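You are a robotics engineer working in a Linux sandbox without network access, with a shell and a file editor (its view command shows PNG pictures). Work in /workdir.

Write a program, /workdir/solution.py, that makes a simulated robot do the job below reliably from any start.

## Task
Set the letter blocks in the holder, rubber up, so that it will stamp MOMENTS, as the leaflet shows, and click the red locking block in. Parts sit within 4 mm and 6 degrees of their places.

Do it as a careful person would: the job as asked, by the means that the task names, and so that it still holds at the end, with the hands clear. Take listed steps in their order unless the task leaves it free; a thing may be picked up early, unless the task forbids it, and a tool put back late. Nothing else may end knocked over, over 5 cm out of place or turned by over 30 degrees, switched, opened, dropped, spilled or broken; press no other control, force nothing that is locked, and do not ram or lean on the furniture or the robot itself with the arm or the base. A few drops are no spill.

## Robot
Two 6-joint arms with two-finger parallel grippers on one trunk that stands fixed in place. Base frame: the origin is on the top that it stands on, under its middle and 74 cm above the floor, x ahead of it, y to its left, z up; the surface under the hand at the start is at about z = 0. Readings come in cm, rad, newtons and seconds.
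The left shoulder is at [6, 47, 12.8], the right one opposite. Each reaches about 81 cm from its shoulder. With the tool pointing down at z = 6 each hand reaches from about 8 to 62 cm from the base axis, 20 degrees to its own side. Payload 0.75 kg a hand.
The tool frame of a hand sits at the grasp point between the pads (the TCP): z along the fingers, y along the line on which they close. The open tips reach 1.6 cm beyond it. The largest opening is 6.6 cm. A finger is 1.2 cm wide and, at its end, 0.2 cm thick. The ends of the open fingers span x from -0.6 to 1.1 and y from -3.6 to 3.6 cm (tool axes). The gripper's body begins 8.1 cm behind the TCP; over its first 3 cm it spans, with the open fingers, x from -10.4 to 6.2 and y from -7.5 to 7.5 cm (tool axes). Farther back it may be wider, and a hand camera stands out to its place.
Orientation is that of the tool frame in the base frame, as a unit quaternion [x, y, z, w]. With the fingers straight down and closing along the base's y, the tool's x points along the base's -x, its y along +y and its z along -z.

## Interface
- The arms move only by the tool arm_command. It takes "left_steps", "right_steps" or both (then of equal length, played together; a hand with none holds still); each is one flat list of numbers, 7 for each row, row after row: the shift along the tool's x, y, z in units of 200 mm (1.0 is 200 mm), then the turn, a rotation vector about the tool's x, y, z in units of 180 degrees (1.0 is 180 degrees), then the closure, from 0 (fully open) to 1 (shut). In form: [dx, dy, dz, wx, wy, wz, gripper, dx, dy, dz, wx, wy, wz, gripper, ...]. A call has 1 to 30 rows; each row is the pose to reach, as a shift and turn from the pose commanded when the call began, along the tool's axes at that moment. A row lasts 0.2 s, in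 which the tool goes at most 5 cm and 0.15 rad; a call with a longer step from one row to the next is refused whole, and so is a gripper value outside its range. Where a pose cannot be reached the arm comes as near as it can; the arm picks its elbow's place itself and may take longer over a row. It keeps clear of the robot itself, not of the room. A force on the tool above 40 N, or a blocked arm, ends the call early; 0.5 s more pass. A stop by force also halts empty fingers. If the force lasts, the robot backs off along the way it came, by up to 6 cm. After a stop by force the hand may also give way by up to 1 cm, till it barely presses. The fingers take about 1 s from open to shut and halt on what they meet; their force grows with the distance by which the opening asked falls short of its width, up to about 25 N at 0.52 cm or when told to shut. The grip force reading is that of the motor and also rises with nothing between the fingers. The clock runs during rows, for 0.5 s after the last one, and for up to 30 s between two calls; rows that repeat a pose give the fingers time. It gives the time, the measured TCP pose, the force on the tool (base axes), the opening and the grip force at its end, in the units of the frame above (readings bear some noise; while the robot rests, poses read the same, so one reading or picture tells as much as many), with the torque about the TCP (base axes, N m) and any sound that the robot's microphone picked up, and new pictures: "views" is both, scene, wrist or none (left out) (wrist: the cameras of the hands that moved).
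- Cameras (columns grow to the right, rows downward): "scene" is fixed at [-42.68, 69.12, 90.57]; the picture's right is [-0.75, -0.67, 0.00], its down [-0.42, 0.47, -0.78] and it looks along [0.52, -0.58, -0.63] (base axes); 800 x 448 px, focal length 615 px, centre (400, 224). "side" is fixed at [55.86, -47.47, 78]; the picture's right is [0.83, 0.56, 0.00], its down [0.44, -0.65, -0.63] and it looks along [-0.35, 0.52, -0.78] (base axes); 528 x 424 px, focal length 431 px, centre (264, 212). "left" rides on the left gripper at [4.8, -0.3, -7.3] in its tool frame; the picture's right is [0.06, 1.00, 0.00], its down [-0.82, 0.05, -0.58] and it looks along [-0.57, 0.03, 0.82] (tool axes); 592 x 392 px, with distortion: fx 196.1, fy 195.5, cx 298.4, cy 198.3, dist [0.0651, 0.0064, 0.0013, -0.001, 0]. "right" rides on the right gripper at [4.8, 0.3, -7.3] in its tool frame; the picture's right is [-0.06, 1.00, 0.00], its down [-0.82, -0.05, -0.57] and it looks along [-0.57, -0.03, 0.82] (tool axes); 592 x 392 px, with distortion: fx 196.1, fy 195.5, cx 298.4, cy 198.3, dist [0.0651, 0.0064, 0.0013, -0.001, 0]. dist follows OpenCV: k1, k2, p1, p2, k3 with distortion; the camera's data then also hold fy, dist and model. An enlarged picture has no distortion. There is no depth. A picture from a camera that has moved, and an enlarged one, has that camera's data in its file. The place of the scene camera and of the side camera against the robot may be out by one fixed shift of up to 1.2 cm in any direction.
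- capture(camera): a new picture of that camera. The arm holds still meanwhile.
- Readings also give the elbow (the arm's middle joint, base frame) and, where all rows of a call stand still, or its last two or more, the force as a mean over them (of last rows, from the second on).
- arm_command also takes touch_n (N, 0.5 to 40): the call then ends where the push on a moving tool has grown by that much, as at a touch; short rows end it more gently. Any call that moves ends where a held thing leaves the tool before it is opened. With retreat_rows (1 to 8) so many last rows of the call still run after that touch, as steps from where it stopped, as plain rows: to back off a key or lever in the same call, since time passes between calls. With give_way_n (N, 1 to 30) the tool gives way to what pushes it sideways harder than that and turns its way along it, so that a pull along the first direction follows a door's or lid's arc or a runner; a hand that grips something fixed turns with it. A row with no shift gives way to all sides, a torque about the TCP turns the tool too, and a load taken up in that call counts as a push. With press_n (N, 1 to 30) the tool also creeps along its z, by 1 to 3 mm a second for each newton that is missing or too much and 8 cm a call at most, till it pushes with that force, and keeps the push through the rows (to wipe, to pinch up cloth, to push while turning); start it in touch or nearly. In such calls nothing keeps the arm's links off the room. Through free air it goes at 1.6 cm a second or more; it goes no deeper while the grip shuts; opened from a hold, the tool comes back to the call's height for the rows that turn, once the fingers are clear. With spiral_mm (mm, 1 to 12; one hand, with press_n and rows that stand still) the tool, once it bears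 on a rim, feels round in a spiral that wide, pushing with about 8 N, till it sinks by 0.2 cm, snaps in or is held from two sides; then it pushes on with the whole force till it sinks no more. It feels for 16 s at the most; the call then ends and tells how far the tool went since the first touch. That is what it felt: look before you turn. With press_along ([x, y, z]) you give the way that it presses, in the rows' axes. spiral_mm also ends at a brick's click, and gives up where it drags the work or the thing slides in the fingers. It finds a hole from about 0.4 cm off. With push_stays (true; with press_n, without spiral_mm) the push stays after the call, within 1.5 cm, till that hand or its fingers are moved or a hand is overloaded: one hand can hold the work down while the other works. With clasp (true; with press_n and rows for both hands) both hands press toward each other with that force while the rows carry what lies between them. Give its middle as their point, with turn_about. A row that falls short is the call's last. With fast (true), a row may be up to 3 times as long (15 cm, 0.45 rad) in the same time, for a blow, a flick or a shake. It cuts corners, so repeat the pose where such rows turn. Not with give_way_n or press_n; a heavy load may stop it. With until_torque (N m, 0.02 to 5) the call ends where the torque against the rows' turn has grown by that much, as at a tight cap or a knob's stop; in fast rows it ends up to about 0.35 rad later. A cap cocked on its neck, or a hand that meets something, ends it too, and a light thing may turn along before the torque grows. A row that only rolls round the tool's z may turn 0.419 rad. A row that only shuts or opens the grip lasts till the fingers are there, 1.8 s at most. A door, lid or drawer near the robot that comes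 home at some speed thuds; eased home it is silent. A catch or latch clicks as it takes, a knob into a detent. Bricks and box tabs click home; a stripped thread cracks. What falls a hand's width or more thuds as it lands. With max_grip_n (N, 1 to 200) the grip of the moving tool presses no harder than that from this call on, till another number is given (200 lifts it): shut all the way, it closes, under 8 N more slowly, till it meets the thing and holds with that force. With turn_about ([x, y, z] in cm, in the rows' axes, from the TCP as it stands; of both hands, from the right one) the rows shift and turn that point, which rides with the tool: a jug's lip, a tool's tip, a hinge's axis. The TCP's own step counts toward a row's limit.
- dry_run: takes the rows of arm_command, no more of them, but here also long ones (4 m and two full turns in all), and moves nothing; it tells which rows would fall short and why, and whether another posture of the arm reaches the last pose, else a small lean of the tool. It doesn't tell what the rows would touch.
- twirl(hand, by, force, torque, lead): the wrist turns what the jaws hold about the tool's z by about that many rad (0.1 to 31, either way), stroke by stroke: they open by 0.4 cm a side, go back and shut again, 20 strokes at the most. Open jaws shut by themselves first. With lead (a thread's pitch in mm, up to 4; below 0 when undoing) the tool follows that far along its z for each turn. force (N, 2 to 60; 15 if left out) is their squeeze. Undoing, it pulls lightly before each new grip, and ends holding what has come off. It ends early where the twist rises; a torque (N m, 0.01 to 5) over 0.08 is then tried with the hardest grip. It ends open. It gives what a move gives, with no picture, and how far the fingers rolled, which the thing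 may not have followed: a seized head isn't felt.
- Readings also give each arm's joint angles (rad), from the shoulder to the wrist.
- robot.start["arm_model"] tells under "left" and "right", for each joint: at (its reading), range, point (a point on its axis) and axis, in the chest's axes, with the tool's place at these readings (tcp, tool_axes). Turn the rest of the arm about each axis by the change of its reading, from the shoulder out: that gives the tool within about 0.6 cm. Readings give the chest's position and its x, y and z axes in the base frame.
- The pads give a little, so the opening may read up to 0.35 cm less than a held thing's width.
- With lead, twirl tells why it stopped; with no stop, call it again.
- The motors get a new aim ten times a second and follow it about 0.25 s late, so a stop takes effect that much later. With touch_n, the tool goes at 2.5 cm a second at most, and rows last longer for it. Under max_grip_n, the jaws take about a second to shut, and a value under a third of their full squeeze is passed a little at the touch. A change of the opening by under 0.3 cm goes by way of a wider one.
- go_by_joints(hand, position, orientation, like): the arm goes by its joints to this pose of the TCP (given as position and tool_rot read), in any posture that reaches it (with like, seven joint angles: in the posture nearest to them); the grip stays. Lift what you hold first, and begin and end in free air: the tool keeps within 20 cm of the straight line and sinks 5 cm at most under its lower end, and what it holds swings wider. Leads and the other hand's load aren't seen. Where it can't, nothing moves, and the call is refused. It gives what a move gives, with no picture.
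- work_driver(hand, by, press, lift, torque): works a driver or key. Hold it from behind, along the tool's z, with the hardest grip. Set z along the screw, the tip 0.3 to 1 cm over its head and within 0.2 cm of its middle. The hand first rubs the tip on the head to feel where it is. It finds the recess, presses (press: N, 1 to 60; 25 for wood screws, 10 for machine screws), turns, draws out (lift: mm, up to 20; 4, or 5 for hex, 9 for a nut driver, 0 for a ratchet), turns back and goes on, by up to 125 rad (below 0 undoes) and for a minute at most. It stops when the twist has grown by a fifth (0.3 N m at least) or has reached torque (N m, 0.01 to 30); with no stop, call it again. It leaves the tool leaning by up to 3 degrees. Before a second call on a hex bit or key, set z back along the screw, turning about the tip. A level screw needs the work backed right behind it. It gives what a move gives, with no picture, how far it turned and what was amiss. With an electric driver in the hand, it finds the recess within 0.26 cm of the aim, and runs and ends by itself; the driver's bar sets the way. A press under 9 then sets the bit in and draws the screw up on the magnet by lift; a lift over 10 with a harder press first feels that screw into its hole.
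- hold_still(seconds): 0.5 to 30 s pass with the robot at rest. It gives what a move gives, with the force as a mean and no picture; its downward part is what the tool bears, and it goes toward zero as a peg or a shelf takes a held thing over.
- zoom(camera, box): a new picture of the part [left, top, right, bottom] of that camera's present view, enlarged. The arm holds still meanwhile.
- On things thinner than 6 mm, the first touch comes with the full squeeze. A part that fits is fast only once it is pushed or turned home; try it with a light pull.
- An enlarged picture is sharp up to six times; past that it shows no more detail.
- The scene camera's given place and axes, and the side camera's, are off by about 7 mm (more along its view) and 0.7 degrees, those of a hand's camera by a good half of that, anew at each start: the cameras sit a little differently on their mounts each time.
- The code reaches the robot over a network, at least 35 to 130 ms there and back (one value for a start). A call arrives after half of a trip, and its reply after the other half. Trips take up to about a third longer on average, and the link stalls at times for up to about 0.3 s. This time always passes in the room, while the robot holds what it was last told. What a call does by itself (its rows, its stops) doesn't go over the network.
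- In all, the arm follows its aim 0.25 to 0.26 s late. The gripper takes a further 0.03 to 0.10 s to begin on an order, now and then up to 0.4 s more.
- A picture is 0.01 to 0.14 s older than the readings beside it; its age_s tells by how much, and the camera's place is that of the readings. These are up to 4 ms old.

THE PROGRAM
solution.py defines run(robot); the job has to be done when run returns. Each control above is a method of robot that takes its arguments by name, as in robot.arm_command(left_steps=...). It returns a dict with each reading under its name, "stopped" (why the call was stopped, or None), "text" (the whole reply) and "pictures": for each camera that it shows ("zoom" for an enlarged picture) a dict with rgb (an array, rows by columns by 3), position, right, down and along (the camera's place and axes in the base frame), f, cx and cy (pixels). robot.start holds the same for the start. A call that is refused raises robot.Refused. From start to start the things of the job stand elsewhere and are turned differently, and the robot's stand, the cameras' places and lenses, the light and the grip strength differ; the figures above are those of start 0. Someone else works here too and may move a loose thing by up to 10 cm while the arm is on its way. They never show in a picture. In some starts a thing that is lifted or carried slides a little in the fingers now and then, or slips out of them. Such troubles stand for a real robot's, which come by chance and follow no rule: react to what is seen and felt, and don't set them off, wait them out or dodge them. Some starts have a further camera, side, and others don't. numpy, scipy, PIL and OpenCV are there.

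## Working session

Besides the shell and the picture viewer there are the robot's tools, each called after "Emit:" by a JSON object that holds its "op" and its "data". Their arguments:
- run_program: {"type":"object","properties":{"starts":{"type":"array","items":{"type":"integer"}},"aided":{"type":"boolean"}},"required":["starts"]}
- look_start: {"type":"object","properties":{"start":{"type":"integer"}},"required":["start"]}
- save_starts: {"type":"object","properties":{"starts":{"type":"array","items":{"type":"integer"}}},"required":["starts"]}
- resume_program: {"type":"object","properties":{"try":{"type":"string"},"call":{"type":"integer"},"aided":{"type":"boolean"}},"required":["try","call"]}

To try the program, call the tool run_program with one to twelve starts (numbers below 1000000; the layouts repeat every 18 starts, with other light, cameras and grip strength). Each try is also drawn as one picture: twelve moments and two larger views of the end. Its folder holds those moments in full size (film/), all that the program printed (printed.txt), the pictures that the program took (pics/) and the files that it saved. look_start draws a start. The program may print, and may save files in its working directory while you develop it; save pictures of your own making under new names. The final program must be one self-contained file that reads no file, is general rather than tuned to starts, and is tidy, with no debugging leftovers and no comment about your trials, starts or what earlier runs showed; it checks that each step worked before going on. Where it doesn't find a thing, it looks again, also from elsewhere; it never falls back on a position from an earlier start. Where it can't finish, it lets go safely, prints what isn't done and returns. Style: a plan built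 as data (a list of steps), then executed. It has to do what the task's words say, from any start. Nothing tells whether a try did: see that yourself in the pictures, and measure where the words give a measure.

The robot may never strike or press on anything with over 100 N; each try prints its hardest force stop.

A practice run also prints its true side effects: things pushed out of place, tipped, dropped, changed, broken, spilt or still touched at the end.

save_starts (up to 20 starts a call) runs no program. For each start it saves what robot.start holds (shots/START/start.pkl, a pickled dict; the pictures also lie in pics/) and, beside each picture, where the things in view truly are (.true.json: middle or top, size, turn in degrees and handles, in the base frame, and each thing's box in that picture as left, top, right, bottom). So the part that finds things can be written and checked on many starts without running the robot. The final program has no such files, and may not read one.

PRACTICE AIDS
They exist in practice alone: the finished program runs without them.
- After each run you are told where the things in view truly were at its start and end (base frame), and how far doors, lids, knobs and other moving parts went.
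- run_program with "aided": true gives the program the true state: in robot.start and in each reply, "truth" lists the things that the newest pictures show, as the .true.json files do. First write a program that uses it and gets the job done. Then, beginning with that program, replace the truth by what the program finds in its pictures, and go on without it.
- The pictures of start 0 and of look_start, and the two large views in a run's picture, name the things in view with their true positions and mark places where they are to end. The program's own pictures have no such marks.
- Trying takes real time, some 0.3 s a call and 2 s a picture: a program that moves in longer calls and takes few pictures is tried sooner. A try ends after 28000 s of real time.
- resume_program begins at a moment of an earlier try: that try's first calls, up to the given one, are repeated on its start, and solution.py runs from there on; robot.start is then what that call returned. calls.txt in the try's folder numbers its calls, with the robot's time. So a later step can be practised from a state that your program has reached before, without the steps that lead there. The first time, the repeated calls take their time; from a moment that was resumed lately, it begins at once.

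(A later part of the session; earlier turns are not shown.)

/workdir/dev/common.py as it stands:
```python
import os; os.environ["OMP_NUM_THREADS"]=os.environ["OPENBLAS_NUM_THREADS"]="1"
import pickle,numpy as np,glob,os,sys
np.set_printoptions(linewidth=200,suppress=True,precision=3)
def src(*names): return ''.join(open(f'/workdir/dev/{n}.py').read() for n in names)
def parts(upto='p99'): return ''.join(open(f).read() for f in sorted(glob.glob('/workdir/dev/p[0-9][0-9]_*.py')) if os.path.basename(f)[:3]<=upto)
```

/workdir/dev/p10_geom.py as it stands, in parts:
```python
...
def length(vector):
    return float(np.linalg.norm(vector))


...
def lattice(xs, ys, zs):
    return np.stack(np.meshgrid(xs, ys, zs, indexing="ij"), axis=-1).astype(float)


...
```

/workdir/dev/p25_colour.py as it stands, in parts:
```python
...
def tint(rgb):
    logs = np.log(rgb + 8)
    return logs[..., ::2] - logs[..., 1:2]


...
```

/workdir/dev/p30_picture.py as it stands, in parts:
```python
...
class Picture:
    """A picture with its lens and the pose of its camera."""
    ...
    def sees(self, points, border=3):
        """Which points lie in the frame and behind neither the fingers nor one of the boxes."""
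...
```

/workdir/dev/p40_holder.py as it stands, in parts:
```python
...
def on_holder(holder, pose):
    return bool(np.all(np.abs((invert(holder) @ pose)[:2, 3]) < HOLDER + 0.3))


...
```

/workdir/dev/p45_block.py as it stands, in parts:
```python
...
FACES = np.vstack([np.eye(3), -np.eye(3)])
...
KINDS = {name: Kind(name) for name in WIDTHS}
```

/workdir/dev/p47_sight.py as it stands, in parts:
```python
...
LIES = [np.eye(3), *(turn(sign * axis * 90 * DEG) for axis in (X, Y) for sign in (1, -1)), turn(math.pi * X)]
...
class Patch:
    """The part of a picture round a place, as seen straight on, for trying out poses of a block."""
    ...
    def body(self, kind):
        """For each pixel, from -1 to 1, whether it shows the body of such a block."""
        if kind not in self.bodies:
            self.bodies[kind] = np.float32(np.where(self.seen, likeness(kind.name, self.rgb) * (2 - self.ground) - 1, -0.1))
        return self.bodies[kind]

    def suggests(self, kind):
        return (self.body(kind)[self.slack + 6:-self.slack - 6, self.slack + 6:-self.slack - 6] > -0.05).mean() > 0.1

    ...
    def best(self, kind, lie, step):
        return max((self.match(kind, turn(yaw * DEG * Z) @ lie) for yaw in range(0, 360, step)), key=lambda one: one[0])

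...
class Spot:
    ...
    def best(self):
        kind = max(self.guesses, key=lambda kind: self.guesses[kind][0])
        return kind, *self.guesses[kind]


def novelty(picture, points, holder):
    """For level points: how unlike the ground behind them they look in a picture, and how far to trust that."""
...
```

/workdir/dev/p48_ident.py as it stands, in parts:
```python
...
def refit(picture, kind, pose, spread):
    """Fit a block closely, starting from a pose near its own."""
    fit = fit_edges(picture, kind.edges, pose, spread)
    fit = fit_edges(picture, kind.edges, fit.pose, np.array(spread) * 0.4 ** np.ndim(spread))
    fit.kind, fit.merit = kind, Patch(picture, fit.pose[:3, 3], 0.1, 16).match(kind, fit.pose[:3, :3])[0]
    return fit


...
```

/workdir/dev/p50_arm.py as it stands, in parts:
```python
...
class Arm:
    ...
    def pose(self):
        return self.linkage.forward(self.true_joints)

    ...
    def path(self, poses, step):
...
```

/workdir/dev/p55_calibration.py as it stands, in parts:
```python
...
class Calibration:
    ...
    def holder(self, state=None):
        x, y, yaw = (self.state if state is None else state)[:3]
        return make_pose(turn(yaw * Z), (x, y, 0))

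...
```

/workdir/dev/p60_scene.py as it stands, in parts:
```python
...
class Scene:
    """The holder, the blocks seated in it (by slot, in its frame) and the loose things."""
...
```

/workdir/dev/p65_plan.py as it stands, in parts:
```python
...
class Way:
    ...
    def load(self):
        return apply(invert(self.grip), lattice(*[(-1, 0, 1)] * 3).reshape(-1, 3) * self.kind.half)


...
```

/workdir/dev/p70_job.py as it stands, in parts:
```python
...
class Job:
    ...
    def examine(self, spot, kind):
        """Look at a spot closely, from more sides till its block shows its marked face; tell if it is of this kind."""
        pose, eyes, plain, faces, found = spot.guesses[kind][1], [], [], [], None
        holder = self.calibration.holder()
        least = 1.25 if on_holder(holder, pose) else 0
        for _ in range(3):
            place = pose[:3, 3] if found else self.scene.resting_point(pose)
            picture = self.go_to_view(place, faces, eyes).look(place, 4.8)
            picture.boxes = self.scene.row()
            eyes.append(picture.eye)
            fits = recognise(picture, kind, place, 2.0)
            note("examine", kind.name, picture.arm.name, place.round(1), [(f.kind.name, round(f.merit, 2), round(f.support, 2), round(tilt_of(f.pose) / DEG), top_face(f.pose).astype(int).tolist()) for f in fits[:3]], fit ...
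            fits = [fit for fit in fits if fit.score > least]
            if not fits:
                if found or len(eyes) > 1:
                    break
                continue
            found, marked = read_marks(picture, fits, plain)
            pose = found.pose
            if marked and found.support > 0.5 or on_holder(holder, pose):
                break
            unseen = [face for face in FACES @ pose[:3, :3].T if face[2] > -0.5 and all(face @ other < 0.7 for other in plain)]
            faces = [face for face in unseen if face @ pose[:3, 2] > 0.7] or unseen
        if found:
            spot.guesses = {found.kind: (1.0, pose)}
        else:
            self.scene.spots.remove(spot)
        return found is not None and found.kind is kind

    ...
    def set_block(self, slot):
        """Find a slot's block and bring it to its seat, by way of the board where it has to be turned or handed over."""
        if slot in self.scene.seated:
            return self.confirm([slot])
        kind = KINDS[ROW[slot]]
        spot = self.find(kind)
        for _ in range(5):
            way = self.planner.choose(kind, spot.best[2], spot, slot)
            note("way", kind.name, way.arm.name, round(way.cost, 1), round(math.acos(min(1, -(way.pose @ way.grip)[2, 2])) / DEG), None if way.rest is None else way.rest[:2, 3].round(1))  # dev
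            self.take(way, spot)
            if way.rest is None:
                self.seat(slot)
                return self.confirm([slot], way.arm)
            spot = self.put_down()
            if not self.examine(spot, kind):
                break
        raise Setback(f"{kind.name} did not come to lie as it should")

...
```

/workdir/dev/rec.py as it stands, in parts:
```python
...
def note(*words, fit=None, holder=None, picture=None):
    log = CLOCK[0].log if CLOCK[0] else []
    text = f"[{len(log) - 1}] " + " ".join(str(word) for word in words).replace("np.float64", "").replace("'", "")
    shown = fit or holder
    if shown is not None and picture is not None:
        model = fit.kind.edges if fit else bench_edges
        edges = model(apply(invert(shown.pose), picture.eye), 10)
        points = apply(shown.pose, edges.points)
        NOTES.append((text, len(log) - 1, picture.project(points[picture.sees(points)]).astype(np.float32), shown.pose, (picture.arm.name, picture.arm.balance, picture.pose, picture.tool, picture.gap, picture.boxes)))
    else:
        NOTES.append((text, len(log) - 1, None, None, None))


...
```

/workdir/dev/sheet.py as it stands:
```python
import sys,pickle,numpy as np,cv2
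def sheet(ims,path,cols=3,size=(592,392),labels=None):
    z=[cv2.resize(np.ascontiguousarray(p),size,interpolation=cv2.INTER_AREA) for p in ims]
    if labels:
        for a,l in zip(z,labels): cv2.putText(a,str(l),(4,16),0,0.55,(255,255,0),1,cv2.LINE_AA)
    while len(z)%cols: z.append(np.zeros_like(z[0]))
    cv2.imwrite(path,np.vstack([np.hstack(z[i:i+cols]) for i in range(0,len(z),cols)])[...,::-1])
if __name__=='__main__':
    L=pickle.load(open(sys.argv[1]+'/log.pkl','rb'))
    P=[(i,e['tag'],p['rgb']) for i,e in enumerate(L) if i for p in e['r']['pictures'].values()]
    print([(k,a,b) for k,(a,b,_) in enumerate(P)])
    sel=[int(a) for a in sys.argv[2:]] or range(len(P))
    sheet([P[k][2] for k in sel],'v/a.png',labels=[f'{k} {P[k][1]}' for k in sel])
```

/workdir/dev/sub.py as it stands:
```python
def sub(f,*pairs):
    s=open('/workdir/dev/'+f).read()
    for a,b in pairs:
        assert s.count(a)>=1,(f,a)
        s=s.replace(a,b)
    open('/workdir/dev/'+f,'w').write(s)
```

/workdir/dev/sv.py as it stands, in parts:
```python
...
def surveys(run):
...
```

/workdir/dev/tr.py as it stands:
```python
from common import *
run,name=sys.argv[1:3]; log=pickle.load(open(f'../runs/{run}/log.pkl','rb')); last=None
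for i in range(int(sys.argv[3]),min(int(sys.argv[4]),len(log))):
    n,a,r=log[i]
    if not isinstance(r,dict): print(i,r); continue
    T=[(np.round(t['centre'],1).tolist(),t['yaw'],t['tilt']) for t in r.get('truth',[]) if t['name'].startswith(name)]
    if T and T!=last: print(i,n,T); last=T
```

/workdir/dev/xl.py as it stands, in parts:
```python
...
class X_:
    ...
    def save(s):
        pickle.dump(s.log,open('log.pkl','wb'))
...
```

Emit:
{"op": "run_program", "data": {"starts": [118,128,137,143], "aided": true}}

```text
start 118: the program ran to its end; ended at 1386 s after 646 calls; force stops 0; side effects: none; picture: runs/026_start118/film.png
truly, at the start (base frame, cm): pink letter block middle [20.2, -5.9, 1.8], turned 6.0 degrees; yellow letter block middle [36.6, 6.0, 2.0], turned -146.0 degrees; pink letter block middle [28.1, 24.0, 2.0], turned 12.0 degrees; green letter block middle [46.1, -24.8, 2.0], turned -94.0 degrees; blue letter block middle [22.9, 4.1, 2.0], turned -89.0 degrees; orange letter block middle [45.5, -7.2, 2.0], turned 26.0 degrees; white letter block middle [30.5, 14.2, 2.0], turned -170.0 degrees; red locking block middle [47.7, 4.3, 1.9], turned 93.0 degrees; letter stamp holder middle [30.5, -6.0, 1.8], turned -90.0 degrees; purple letter block middle [41.0, -2.5, 2.0], turned -95.0 degrees; blue project board middle [35.0, -6.0, 0.7], turned -90.0 degrees; grey letter block middle [35.0, -26.0, 2.0], turned -78.0 degrees; title stamp leaflet middle [62.9, -4.3, 13.3], turned -88.0 degrees
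truly, at the end (base frame, cm): pink letter block middle [30.4, -14.6, 3.2], turned -90.0 degrees; yellow letter block middle [30.4, -11.7, 3.2], turned 90.0 degrees; pink letter block middle [30.4, -8.8, 3.2], turned -90.0 degrees; green letter block middle [30.4, -6.2, 3.2], turned -90.0 degrees; blue letter block middle [30.4, -3.8, 3.2], turned -90.0 degrees; orange letter block middle [30.4, -1.4, 3.2], turned -90.0 degrees; white letter block middle [30.4, 0.8, 3.2], turned -90.0 degrees; red locking block middle [30.4, 3.2, 3.1], turned 90.0 degrees; grey letter block middle [35.0, -26.0, 2.0], turned -78.0 degrees; folded cream baby top middle [45.2, 68.6, 3.4], turned -89.0 degrees; folded blue baby top middle [45.4, 68.8, 1.4], turned -91.0 degrees; cream keepsake tray middle [45.2, 69.0, 1.3], turned -90.0 degrees; letter stamp holder middle [30.4, -6.0, 1.8], turned -90.0 degrees; green twine spool middle [66.5, 49.0, 2.5], turned 90.0 degrees; blue project board middle [35.0, -6.0, 0.7], turned -90.0 degrees
[41] set M in slot 1: the right arm was stopped: DROP: the held thing left the tool
[134] set O in slot 2: the right arm was stopped: DROP: the held thing left the tool
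[176] set O in slot 2: the right arm was stopped: DROP: the held thing left the tool
[272] set M in slot 3: the left arm was stopped: DROP: the held thing left the tool
[316] set M in slot 3: the right arm was stopped: DROP: the held thing left the tool
[437] set N in slot 5: the right arm was stopped: DROP: the held thing left the tool
sounds: 626:snap

start 128: the program ran to its end; ended at 1402 s after 646 calls; force stops 0; side effects: none; picture: runs/026_start128/film.png
truly, at the start (base frame, cm): pink letter block middle [33.1, -34.8, 1.7], turned 167.0 degrees; yellow letter block middle [35.5, 25.2, 2.0], turned -73.0 degrees; pink letter block middle [29.9, 23.8, 2.0], turned -60.0 degrees; green letter block middle [33.4, -15.7, 2.0], turned -93.0 degrees; blue letter block middle [25.1, 18.3, 2.0], turned 39.0 degrees; orange letter block middle [44.3, 9.0, 1.8], turned 75.0 degrees; white letter block middle [19.7, -13.1, 2.0], turned 14.0 degrees; red locking block middle [14.0, -1.0, 1.3], turned -12.0 degrees; grey letter block middle [30.0, -21.0, 2.0], turned -78.0 degrees; letter stamp holder middle [25.5, -1.0, 1.8], turned -90.0 degrees; blue project board middle [30.0, -1.0, 0.7], turned -90.0 degrees; purple letter block middle [36.0, 2.5, 2.0], turned -95.0 degrees; title stamp leaflet middle [58.0, -1.0, 13.3], turned -90.0 degrees
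truly, at the end (base frame, cm): pink letter block middle [25.4, -9.7, 3.2], turned -90.0 degrees; yellow letter block middle [25.3, -6.0, 3.7], turned 89.0 degrees; pink letter block middle [29.9, 23.8, 2.0], turned -60.0 degrees; green letter block middle [33.4, -15.7, 2.0], turned -93.0 degrees; blue letter block middle [25.1, 18.3, 2.0], turned 39.0 degrees; orange letter block middle [44.4, 9.0, 1.8], turned 75.0 degrees; white letter block middle [19.7, -13.1, 2.0], turned 14.0 degrees; red locking block middle [14.0, -1.0, 1.3], turned -12.0 degrees; grey letter block middle [30.0, -21.0, 2.0], turned -78.0 degrees; folded cream baby top middle [40.3, 73.6, 3.4], turned -89.0 degrees; folded blue baby top middle [40.4, 73.8, 1.4], turned -91.0 degrees; cream keepsake tray middle [40.2, 74.0, 1.3], turned -90.0 degrees; green twine spool middle [61.5, 54.0, 2.5], turned 90.0 degrees; pink twine spool middle [62.5, -55.0, 2.5], turned 90.0 degrees
[45] set M in slot 1: the right arm was stopped: DROP: the held thing left the tool
[145] set O in slot 2: the left arm was stopped: DROP: the held thing left the tool
[189] set O in slot 2: the right arm was stopped: DROP: the held thing left the tool
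[251] set O in slot 2: O is not held properly
[315] set O in slot 2: O is not held properly
[382] set O in slot 2: O is not held properly
[465] set O in slot 2: the right arm was stopped: DROP: the held thing left the tool
[550] set O in slot 2: the right arm was stopped: DROP: the held thing left the tool
[635] set O in slot 2: the right arm was stopped: DROP: the held thing left the tool
[639] Not done: set O in slot 2; set M in slot 3; set E in slot 4; set N in slot 5; set T in slot 6; set S in slot 7; check the letters; click the red locking block in; check the whole row
sounds:

start 137: the program ran to its end; ended at 2259 s after 943 calls; force stops 0; side effects: none; picture: runs/026_start137/film.png
truly, at the start (base frame, cm): pink letter block middle [40.1, -16.6, 2.0], turned 51.0 degrees; yellow letter block middle [26.5, -21.5, 2.0], turned -174.0 degrees; pink letter block middle [18.0, 3.5, 2.0], turned 157.0 degrees; green letter block middle [7.6, -16.9, 1.4], turned 84.0 degrees; blue letter block middle [43.2, -4.6, 2.0], turned 63.0 degrees; orange letter block middle [25.7, 9.6, 2.0], turned 29.0 degrees; white letter block middle [15.4, -6.4, 1.8], turned 122.0 degrees; red locking block middle [18.3, 17.7, 1.9], turned 147.0 degrees; purple letter block middle [36.0, -2.5, 2.0], turned -95.0 degrees; grey letter block middle [30.0, -26.0, 2.0], turned -78.0 degrees; blue project board middle [30.0, -6.0, 0.7], turned -90.0 degrees; letter stamp holder middle [25.5, -6.0, 1.8], turned -90.0 degrees; title stamp leaflet middle [58.0, -6.0, 13.3], turned -90.0 degrees
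truly, at the end (base frame, cm): pink letter block middle [25.4, -14.8, 3.2], turned -90.0 degrees; yellow letter block middle [25.4, -11.9, 3.2], turned 90.0 degrees; pink letter block middle [25.4, -9.0, 3.2], turned -90.0 degrees; green letter block middle [25.4, -6.3, 3.2], turned -90.0 degrees; blue letter block middle [25.4, -4.0, 3.2], turned 90.0 degrees; orange letter block middle [25.4, -1.5, 3.2], turned -90.0 degrees; white letter block middle [12.8, -3.1, 1.0], turned -40.0 degrees; red locking block middle [18.3, 17.7, 1.9], turned 147.0 degrees; grey letter block middle [30.0, -26.0, 2.0], turned -78.0 degrees; folded cream baby top middle [40.2, 68.6, 3.4], turned -89.0 degrees; folded blue baby top middle [40.4, 68.8, 1.4], turned -91.0 degrees; cream keepsake tray middle [40.2, 69.0, 1.3], turned -90.0 degrees; green twine spool middle [61.5, 49.0, 2.5], turned 90.0 degrees; letter stamp holder middle [25.4, -6.1, 1.8], turned -90.0 degrees; pink twine spool middle [62.5, -60.0, 2.5], turned 90.0 degrees; blue project board middle [30.0, -6.0, 0.7], turned -90.0 degrees
[154] set N in slot 5: the right arm was stopped: DROP: the held thing left the tool
[247] set T in slot 6: the left arm was stopped: DROP: the held thing left the tool
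[290] set T in slot 6: the left arm was stopped: DROP: the held thing left the tool
[384] set T in slot 6: the right arm was stopped: DROP: the held thing left the tool
[450] set T in slot 6: the right arm was stopped: DROP: the held thing left the tool
[563] set S in slot 7: the right arm was stopped: DROP: the held thing left the tool
[606] set S in slot 7: S is not in sight
[661] set S in slot 7: S is not in sight
[715] set S in slot 7: S is not in sight
[774] set S in slot 7: S is not in sight
[827] set S in slot 7: S is not in sight
[886] set S in slot 7: S is not in sight
[936] set S in slot 7: S is not in sight
[937] Not done: set S in slot 7; check the letters; click the red locking block in; check the whole row
sounds:

start 143: the program ran to its end; ended at 1402 s after 670 calls; force stops 0; side effects: none; picture: runs/026_start143/film.png
truly, at the start (base frame, cm): pink letter block middle [34.4, -28.3, 2.0], turned -173.0 degrees; yellow letter block middle [18.8, 19.9, 2.0], turned -119.0 degrees; pink letter block middle [15.8, 25.5, 1.9], turned 5.0 degrees; green letter block middle [41.1, -25.5, 2.0], turned 166.0 degrees; blue letter block middle [18.2, -11.1, 2.0], turned 105.0 degrees; orange letter block middle [42.7, 1.8, 2.0], turned -130.0 degrees; white letter block middle [37.4, 17.9, 2.0], turned 95.0 degrees; red locking block middle [15.3, -1.1, 1.6], turned 49.0 degrees; grey letter block middle [30.0, -21.0, 2.0], turned -78.0 degrees; purple letter block middle [36.0, 2.5, 2.0], turned -95.0 degrees; letter stamp holder middle [25.5, -1.0, 1.8], turned -90.0 degrees; blue project board middle [30.0, -1.0, 0.7], turned -90.0 degrees; title stamp leaflet middle [57.8, -0.9, 13.3], turned -90.0 degrees
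truly, at the end (base frame, cm): pink letter block middle [25.4, -9.8, 3.2], turned -90.0 degrees; yellow letter block middle [25.4, -6.9, 3.2], turned 90.0 degrees; pink letter block middle [25.4, -4.0, 3.2], turned -90.0 degrees; green letter block middle [25.4, -1.3, 3.2], turned -90.0 degrees; blue letter block middle [25.4, 1.0, 3.2], turned -90.0 degrees; orange letter block middle [25.3, 3.4, 3.2], turned -90.0 degrees; white letter block middle [25.4, 5.6, 3.2], turned -90.0 degrees; red locking block middle [25.4, 8.1, 3.1], turned 90.0 degrees; grey letter block middle [30.0, -21.0, 2.0], turned -78.0 degrees; folded cream baby top middle [40.3, 73.6, 3.4], turned -89.0 degrees; folded blue baby top middle [40.4, 73.8, 1.4], turned -91.0 degrees; cream keepsake tray middle [40.2, 74.0, 1.3], turned -90.0 degrees; green twine spool middle [61.5, 54.0, 2.5], turned 90.0 degrees; pink twine spool middle [62.5, -55.0, 2.5], turned 90.0 degrees
[44] set M in slot 1: the right arm was stopped: DROP: the held thing left the tool
[86] set M in slot 1: the right arm was stopped: DROP: the held thing left the tool
[148] set M in slot 1: the right arm was stopped: DROP: the held thing left the tool
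[203] set M in slot 1: the right arm was stopped: DROP: the held thing left the tool
[256] set M in slot 1: M is no longer where it was
[344] set O in slot 2: the left arm was stopped: DROP: the held thing left the tool
[390] set O in slot 2: the right arm was stopped: DROP: the held thing left the tool
sounds: 651:snap
```

```bash
cd /workdir/dev; n(){ awk -F'[][]' "\$2>=$2 && \$2<=$3" ../runs/$1/notes.txt | grep -vE "\] (entry|in|down|home|seated|marks|grip) " | cut -c1-200; }; n 026_start128 186 400; python tr.py 026_start128 yellow 186 400; echo; n 026_start143 245 260; python tr.py 026_start143 pink 236 260 | cut -c1-100; echo;  n 026_start137 560 720 | sed 's/survey \[[^]]*\]/survey/'
```

```text
[186] holder 0.79 195 [ 0.   -0.    0.01] [-0.  0.  0.]
[187] took 2.9 [-0.   -0.02 -0.04]
[189] PRINT set O in slot 2: the right arm was stopped: DROP: the held thing left the tool
[234] survey [0.81 0.88 0.83 0.9  0.86 0.86 0.78 0.81 0.81 0.8  0.73 0.78 0.77 0.81 0.79 0.74 0.69 0.74 0.77 0.72] [25.01 -1.02 -1.56] A:1.67[36  3] M:1.30[29 24] N:1.29[25 18] T:1.06[44  9] E:0.95[ 3
[236] examine O right [ 28.1 -27.    1.9] [(O, 1.09, 0.85, 2, [0, -1, 0]), (O, 1.09, 0.85, 2, [0, 1, 0]), (O, 1.09, 0.82, 1, [0, -1, 0])]
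[239] examine O right [ 28.1 -26.9   2.3] [(O, 1.14, 0.84, 1, [0, 1, 0]), (O, 1.14, 0.84, 1, [0, -1, 0]), (O, 1.15, 0.82, 3, [0, 0, -1])]
[242] examine O right [ 28.2 -27.2   2.3] [(O, 1.15, 0.81, 1, [0, 1, 0]), (O, 1.15, 0.81, 1, [0, 1, 0]), (O, 1.15, 0.81, 1, [0, -1, 0])]
[242] way O right 1.0 42 [ 19.2 -25.1]
[245] follow 0.95 0.68 [ 0.54 -0.11 -1.53] [ 3.8 -2.2  0.3]
[247] follow 1.02 0.6 [-0.37  0.19  0.56] [ 0.1 -0.  -0.2]
[249] follow 1.15 0.69 [ 0.22 -0.03  0.1 ] [-0.3 -3.   0.1]
[251] took 2.59 [ 0.06 -0.1  -0.03]
[251] PRINT set O in slot 2: O is not held properly
[292] survey [0.81 0.88 0.84 0.9  0.86 0.81 0.85 0.85 0.81 0.74 0.78 0.77 0.82 0.8  0.77 0.66 0.73 0.71] [25.12 -1.02 -1.56] A:1.60[35  3] N:1.24[25 18] M:1.22[29 24] T:1.14[44  9] E:1.01[ 33 -16] S:0
[294] examine O right [ 28.4 -26.8   1.9] [(O, 1.07, 0.72, 3, [0, 0, -1]), (O, 1.04, 0.73, 1, [0, 1, 0]), (O, 1.04, 0.73, 1, [0, 1, 0])]
[296] examine O right [ 28.3 -26.7   2.3] [(O, 1.16, 0.85, 3, [0, 0, -1]), (O, 1.16, 0.85, 3, [0, 0, -1]), (O, 1.15, 0.86, 1, [0, 1, 0])]
[299] examine O right [ 28.  -27.    2.3] [(O, 1.15, 0.83, 1, [0, 1, 0]), (O, 1.15, 0.83, 1, [0, 1, 0]), (O, 1.15, 0.83, 1, [0, -1, 0])]
[299] way O right 0.9 42 [ 19.3 -28.1]
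[303] follow 0.93 0.57 [ 0.46  0.5  -0.85] [-2.  -6.7  1. ]
[306] follow 1.02 0.53 [-0.02  0.11  0.11] [ 3.4 -2.9  1.4]
[309] follow 1.14 0.61 [ 0.1   0.01 -0.18] [-2.4 -0.9 -1.8]
[315] took 2.61 [-0.12  0.31  0.24]
[315] PRINT set O in slot 2: O is not held properly
[360] survey [0.81 0.88 0.84 0.9  0.86 0.86 0.78 0.83 0.81 0.8  0.74 0.78 0.77 0.81 0.79 0.71 0.7  0.75 0.76 0.73] [25.03 -1.01 -1.56] A:1.68[36  3] M:1.28[29 24] N:1.26[25 18] T:1.05[44  9] E:0.97[ 3
[362] examine O right [ 28.2 -26.2   1.9] [(O, 1.07, 0.87, 2, [0, -1, 0]), (O, 1.07, 0.87, 2, [0, 1, 0]), (O, 1.07, 0.86, 2, [0, -1, 0])]
[365] examine O right [ 28.1 -26.2   2.3] [(O, 1.14, 0.85, 1, [0, 1, 0]), (O, 1.14, 0.85, 1, [0, 1, 0]), (O, 1.14, 0.85, 1, [0, -1, 0])]
[368] examine O right [ 28.2 -26.5   2.3] [(O, 1.14, 0.81, 1, [0, 1, 0]), (O, 1.14, 0.81, 1, [0, 1, 0]), (O, 1.14, 0.81, 1, [0, -1, 0])]
[368] way O right 1.0 42 [ 19.2 -25. ]
[371] follow 0.94 0.68 [ 0.53 -0.1  -1.48] [ 4.  -2.1  0.5]
[374] follow 1.01 0.61 [-0.37  0.15  0.51] [-0.   0.1 -0.2]
[377] follow 1.16 0.69 [ 0.22 -0.02  0.13] [ 0.1 -2.2  0.1]
[382] took 2.59 [0.12 0.07 0.05]
[382] PRINT set O in slot 2: O is not held properly
186 zoom [([25.3, -6.0, 3.7], 90.0, 27)]
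187 arm_command [([25.4, -6.1, 3.8], 90.0, 4)]
188 arm_command [([25.3, -6.5, 7.9], 90.0, 3)]
189 arm_command [([28.4, -27.0, 2.1], -89.0, 90)]
251 arm_command [([28.4, -26.9, 2.1], -89.0, 90)]
315 arm_command [([28.3, -26.3, 2.1], -87.0, 90)]
382 arm_command [([28.3, -26.1, 2.1], -87.0, 90)]

[249] survey [0.79 0.81 0.84 0.87 0.85 0.76 0.85 0.79 0.82 0.75 0.67 0.71 0.71 0.8  0.75 0.68 0.65 0.7  0.73 0.69] [25.13 -1.22 -1.57] O:1.50[18 20] T:1.41[42  2] A:1.39[36  2] N:1.22[ 18 -11] M:1.12[
[251] examine M right [ 19.4 -22.1   1.9] [(M, 1.76, 0.66, 0, [0, 0, 1]), (M, 1.76, 0.66, 0, [0, 0, 1])]
[251] way M right 0.0 0 None
[254] follow 1.81 0.68 [0.08 0.03 0.08] [ 1.2  0.8 -0.5]
[256] follow -1.54 0.02 [-0.51  1.52  0.07] [-0.1 -0.4 -0.2]
[256] PRINT set M in slot 1: M is no longer where it was
236 arm_command [([19.7, -21.9, 2.0], -46.0, 0), ([15.8, 25.5, 1.9], 5.0, 27)]
248 arm_command [([19.7, -21.9, 2.0], -46.0, 0), ([15.8, 25.5, 1.9], 5.0, 27), ([62.5, -55.0, 2.5], 
250 arm_command [([19.7, -21.9, 2.0], -46.0, 0), ([15.8, 25.5, 1.9], 5.0, 27)]
255 arm_command [([22.5, -16.2, 2.0], -46.0, 0), ([15.8, 25.5, 1.9], 5.0, 27)]
258 arm_command [([22.5, -16.2, 2.0], -46.0, 0), ([15.8, 25.5, 1.9], 5.0, 27), ([62.5, -55.0, 2.5], 

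[560] follow 0.64 0.62 [ 0.04  0.01 -0.02] [0.1 0.1 0.1]
[561] took 2.88 [-0.08  0.07  0.04]
[563] PRINT set S in slot 7: the right arm was stopped: DROP: the held thing left the tool
[589] survey [25.11 -6.17 -1.58] A:1.66[36 -3] R:0.72[ 29 -26] red:0.64[18 18] R:0.31[ 5 -1] R:0.31[17 44] R:0.30[5 1] R:0.29[17 48]
[592] examine S left [4.7 0.8 1.4] []
[595] examine S right [4.7 0.8 1.4] []
[598] examine S left [ 5.1 -0.9  1.4] []
[601] examine S right [ 5.1 -0.9  1.4] []
[604] examine S left [17.2 43.9  1.4] []
[606] examine S left [17.2 43.9  1.4] []
[606] PRINT set S in slot 7: S is not in sight
[648] survey [25.13 -6.16 -1.58] A:1.64[36 -3] R:0.63[ 30 -26] red:0.61[18 18] R:0.28[5 1] R:0.26[
[650] examine S right [15.1 -2.9  1.4] []
[652] examine S right [15.1 -2.9  1.4] []
[655] examine S left [ 9.5 37.1  1.4] []
[657] examine S left [ 9.5 37.1  1.4] []
[659] examine S left [18.8 49.   1.4] []
[661] examine S left [18.8 49.   1.4] []
[661] PRINT set S in slot 7: S is not in sight
[700] survey [25.18 -6.17 -1.58] A:1.61[36 -3] R:0.70[ 30 -26] red:0.61[18 18] R:0.44[15 44] R:0.31[17 47] R
[702] examine S left [15.3 43.8  1.4] []
[704] examine S left [15.3 43.8  1.4] []
[707] examine S right [13.  -6.1  1.4] []
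[709] examine S right [13.  -6.1  1.4] []
[713] examine S left [17.3 47.8  1.4] []
[715] examine S left [17.3 47.8  1.4] []
[715] PRINT set S in slot 7: S is not in sight
```

```bash
cd /workdir/dev; cat show.py; python show.py 026_start128 236 239 242 245
```

```text
"""show.py RUN call[:word] ... : pictures with the fitted edges drawn in"""
import sys,pickle,numpy as np,cv2
from sheet import sheet
run=sys.argv[1]; L=pickle.load(open(f'/workdir/runs/{run}/log.pkl','rb')); N=pickle.load(open(f'/workdir/runs/{run}/notes.pkl','rb'))
ims=[];K=1.3 if len(sys.argv)<7 else 0.85
for a in sys.argv[2:]:
    i=int(a); im=list(L[i][2]['pictures'].values())[0]['rgb'].astype(float); im=np.clip(im*210/np.percentile(im,99.5),0,255).astype(np.uint8)
    im=cv2.resize(im,None,fx=K,fy=K,interpolation=cv2.INTER_CUBIC)
    for k,n in enumerate(n for n in N if n[1]==i and n[2] is not None):
        for x,y in n[2]: cv2.circle(im,(int(round(((x+.5)*K-.5)*8)),int(round(((y+.5)*K-.5)*8))),7,[(0,255,0),(0,255,255),(255,255,0),(255,0,255)][k%4],-1,cv2.LINE_AA,3)
    ims.append(im)
sheet(ims,'/workdir/v/a.png',cols=2 if K>1 else 3,size=ims[0].shape[1::-1],labels=sys.argv[2:])
```

View /workdir/v/a.png

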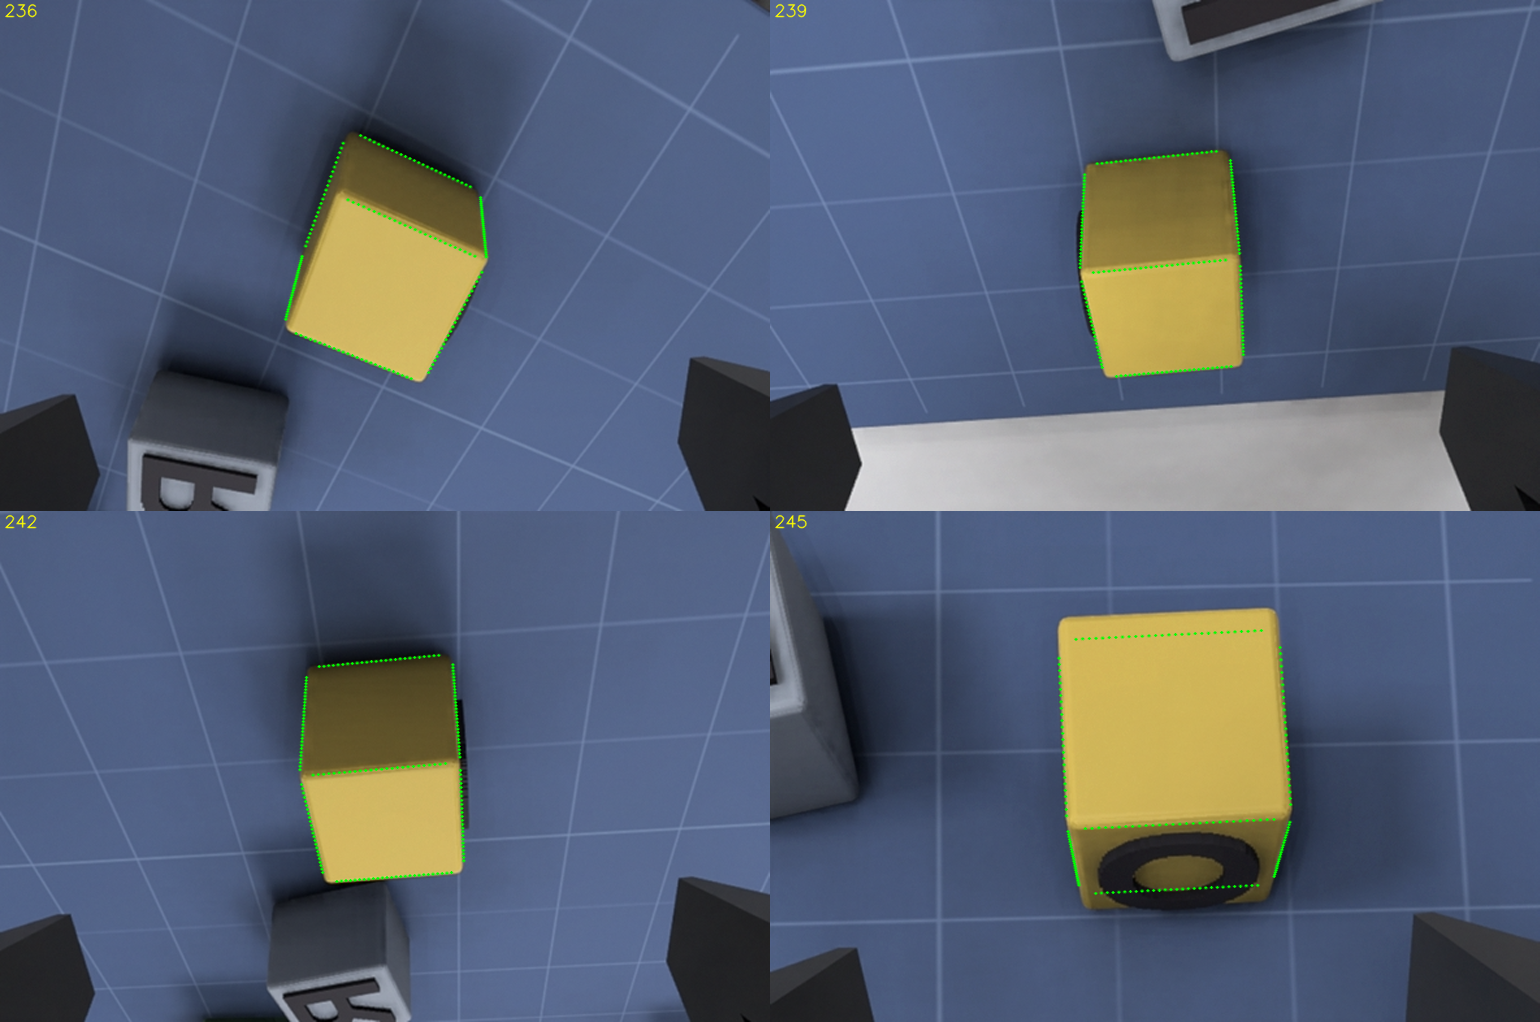

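```bash
cd /workdir/dev; cat > /tmp/ed6.py <<'EOF'
import sys; sys.path.insert(0,'/workdir/dev')
from sub import sub
sub('p70_job.py',
("""        for _ in range(3):
            place = pose[:3, 3] if found""","""        for _ in range(5):
            place = pose[:3, 3] if found"""),
("""            if marked and found.support > 0.5 or on_holder(holder, pose):
                break
            unseen = [face for face in FACES @ pose[:3, :3].T if face[2] > -0.5 and all(face @ other < 0.7 for other in plain)]
""","""            unseen = [face for face in FACES @ pose[:3, :3].T if face[2] > -0.5 and all(face @ other < 0.7 for other in plain)]
            if marked and found.support > 0.5 or not unseen or on_holder(holder, pose):
                break
"""))
EOF
python /tmp/ed6.py; cat > t_b.py <<'EOF'
from sv import *
from PIL import Image
for k,(g,P,cal,T) in enumerate(surveys('026_start137')):
    if g[0]<560: continue
    scene=Scene(cal); H=cal.holder(); place=np.array([12.5,-3.2,2.2]); pts=lattice(np.arange(-10, 62, 1 / 3), np.arange(-56, 56, 1 / 3), 2.2)[:, :, 0]
    ims=[]
    for p in P:
        if p.sees(place[None])[0]:
            pa=Patch(p,place,1.5); K=KINDS['S']; nv,w=novelty(p,pts,H); i,j=int(22.5*3),int(52.8*3)
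            print(p.arm.name,round(length(p.eye-place)),pa.suggests(K),[round(pa.best(K,l,18)[0],2) for l in (LIES[0],LIES[5],LIES[3])], tint(pa.rgb[26,26]),pa.rgb[26,26],w[i,j]*1000)
            ims.append(np.vstack([np.uint8(np.clip(pa.rgb,0,255)),np.uint8(np.dstack([pa.body(K)]*3)*127+127),np.uint8(np.dstack([nv[i-26:i+27,j-26:j+27]]*3)*255)]))
    Image.fromarray(np.hstack(ims)).resize((len(ims)*160,480),0).save('/workdir/v/a.png')
    break
EOF
timeout 550 python t_b.py
```

```text
left 59 True [0.05, 0.25, 0.52] [ 0.004 -0.012] [182.272 181.498 179.167] 0.0
left 47 True [-0.0, 0.22, 0.6] [ 0.006 -0.008] [170.833 169.812 168.402] 0.03600172913523247
left 39 True [-0.01, 0.22, 0.57] [ 0.005 -0.008] [172.017 171.166 169.817] 0.10881693133419126
left 31 True [-0.11, 0.25, 0.39] [ 0.001 -0.015] [165.334 165.114 162.526] 0.365262318856953
left 48 True [-0.07, 0.25, 0.38] [ 0.008 -0.009] [168.151 166.715 165.142] 0.05007713679512823
right 54 True [0.2, 0.54, 0.54] [ 0.003 -0.005] [187.479 186.911 185.946] 0.0006545856494199919
right 29 True [-0.13, 0.39, 0.42] [-0.002 -0.008] [183.583 183.913 182.466] 0.5252780207188432
right 43 True [0.07, 0.53, 0.54] [ 0.007 -0.004] [178.537 177.267 176.548] 0.10224543269128206
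```

View /workdir/v/a.png

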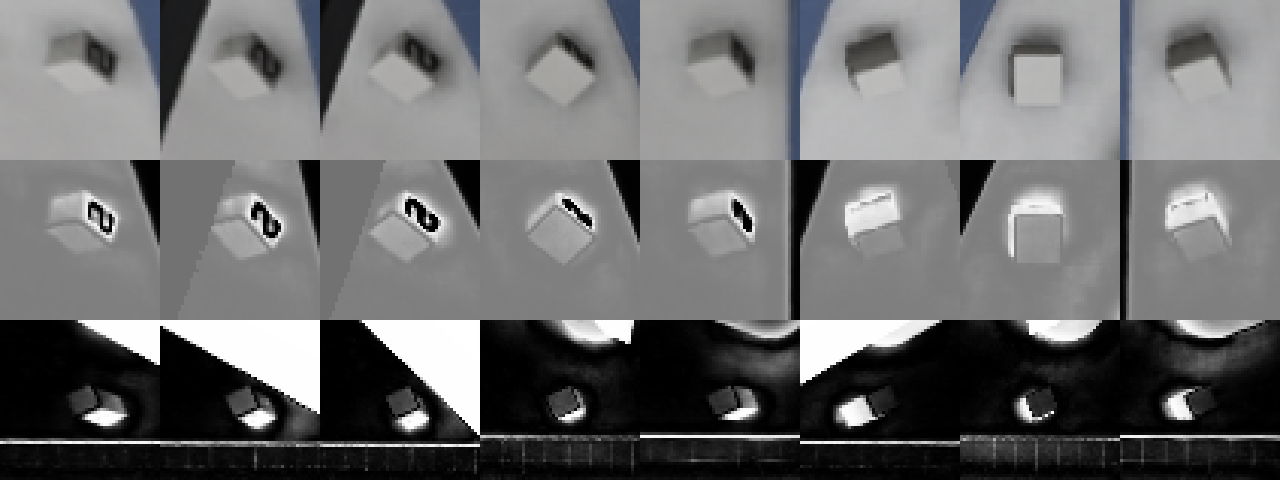

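```bash
cd /workdir/dev; cat > t_b.py <<'EOF'
from sv import *
log=pickle.load(open('/workdir/runs/026_start137/log.pkl','rb')); N=pickle.load(open('/workdir/runs/026_start137/notes.pkl','rb'))
bal={n[4][0]:n[4][1] for n in N if n[4]}
K=KINDS['S']
for i,place in ((650,(15.1,-2.9,1.4)),(652,(15.1,-2.9,1.4)),(650,(13,-3.1,1.4)),(652,(13,-3.1,1.4))):
    p=Picture(log[i][2]['pictures']['zoom'],bal['right']); place=np.array(place)
    pa=Patch(p,place,2.0)
    out=[]
    for lie in LIES:
        m,pose=pa.best(K,lie,10); f=refit(p,K,pose,[0.25,0.25,0.4,.015,.015,.07]); out.append((round(m,2),round(f.merit,2),round(f.support,2),f.pose[:2,3].round(1).tolist()))
    print(i,out)
EOF
timeout 550 python t_b.py | sed 's/np.float64//g'; python show.py 026_start137 650 652
```

```text
650 [(0.21, 0.13, 0.1, [14.4, -3.8]), (0.26, 0.28, 0.28, [13.0, -2.9]), (0.25, 0.21, 0.22, [13.4, -3.0]), (0.26, 0.2, 0.2, [12.8, -2.5]), (0.26, 0.26, 0.21, [12.8, -3.0]), (0.25, 0.22, 0.23, [13.1, -2.8])]
652 [(-0.06, -0.07, 0.07, [13.3, -3.3]), (0.27, 0.23, 0.17, [12.3, -2.1]), (0.27, 0.16, 0.17, [12.3, -2.1]), (0.31, 0.28, 0.41, [12.3, -1.9]), (0.31, 0.28, 0.41, [12.2, -1.9]), (0.29, 0.25, 0.15, [12.2, -2.0])]
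650 [(0.23, 0.02, 0.15, [15.0, -3.9]), (0.36, 0.27, 0.33, [12.9, -2.9]), (0.36, 0.29, 0.34, [12.9, -2.9]), (0.35, 0.36, 0.48, [12.3, -2.3]), (0.36, 0.35, 0.47, [12.3, -2.3]), (0.28, 0.22, 0.21, [13.2, -2.8])]
652 [(0.07, 0.03, 0.07, [12.4, -3.7]), (0.28, 0.2, 0.48, [12.3, -2.4]), (0.28, 0.2, 0.48, [12.3, -2.4]), (0.34, 0.26, 0.4, [12.3, -1.9]), (0.33, 0.25, 0.41, [12.3, -1.9]), (0.29, 0.24, 0.35, [12.4, -2.1])]
```

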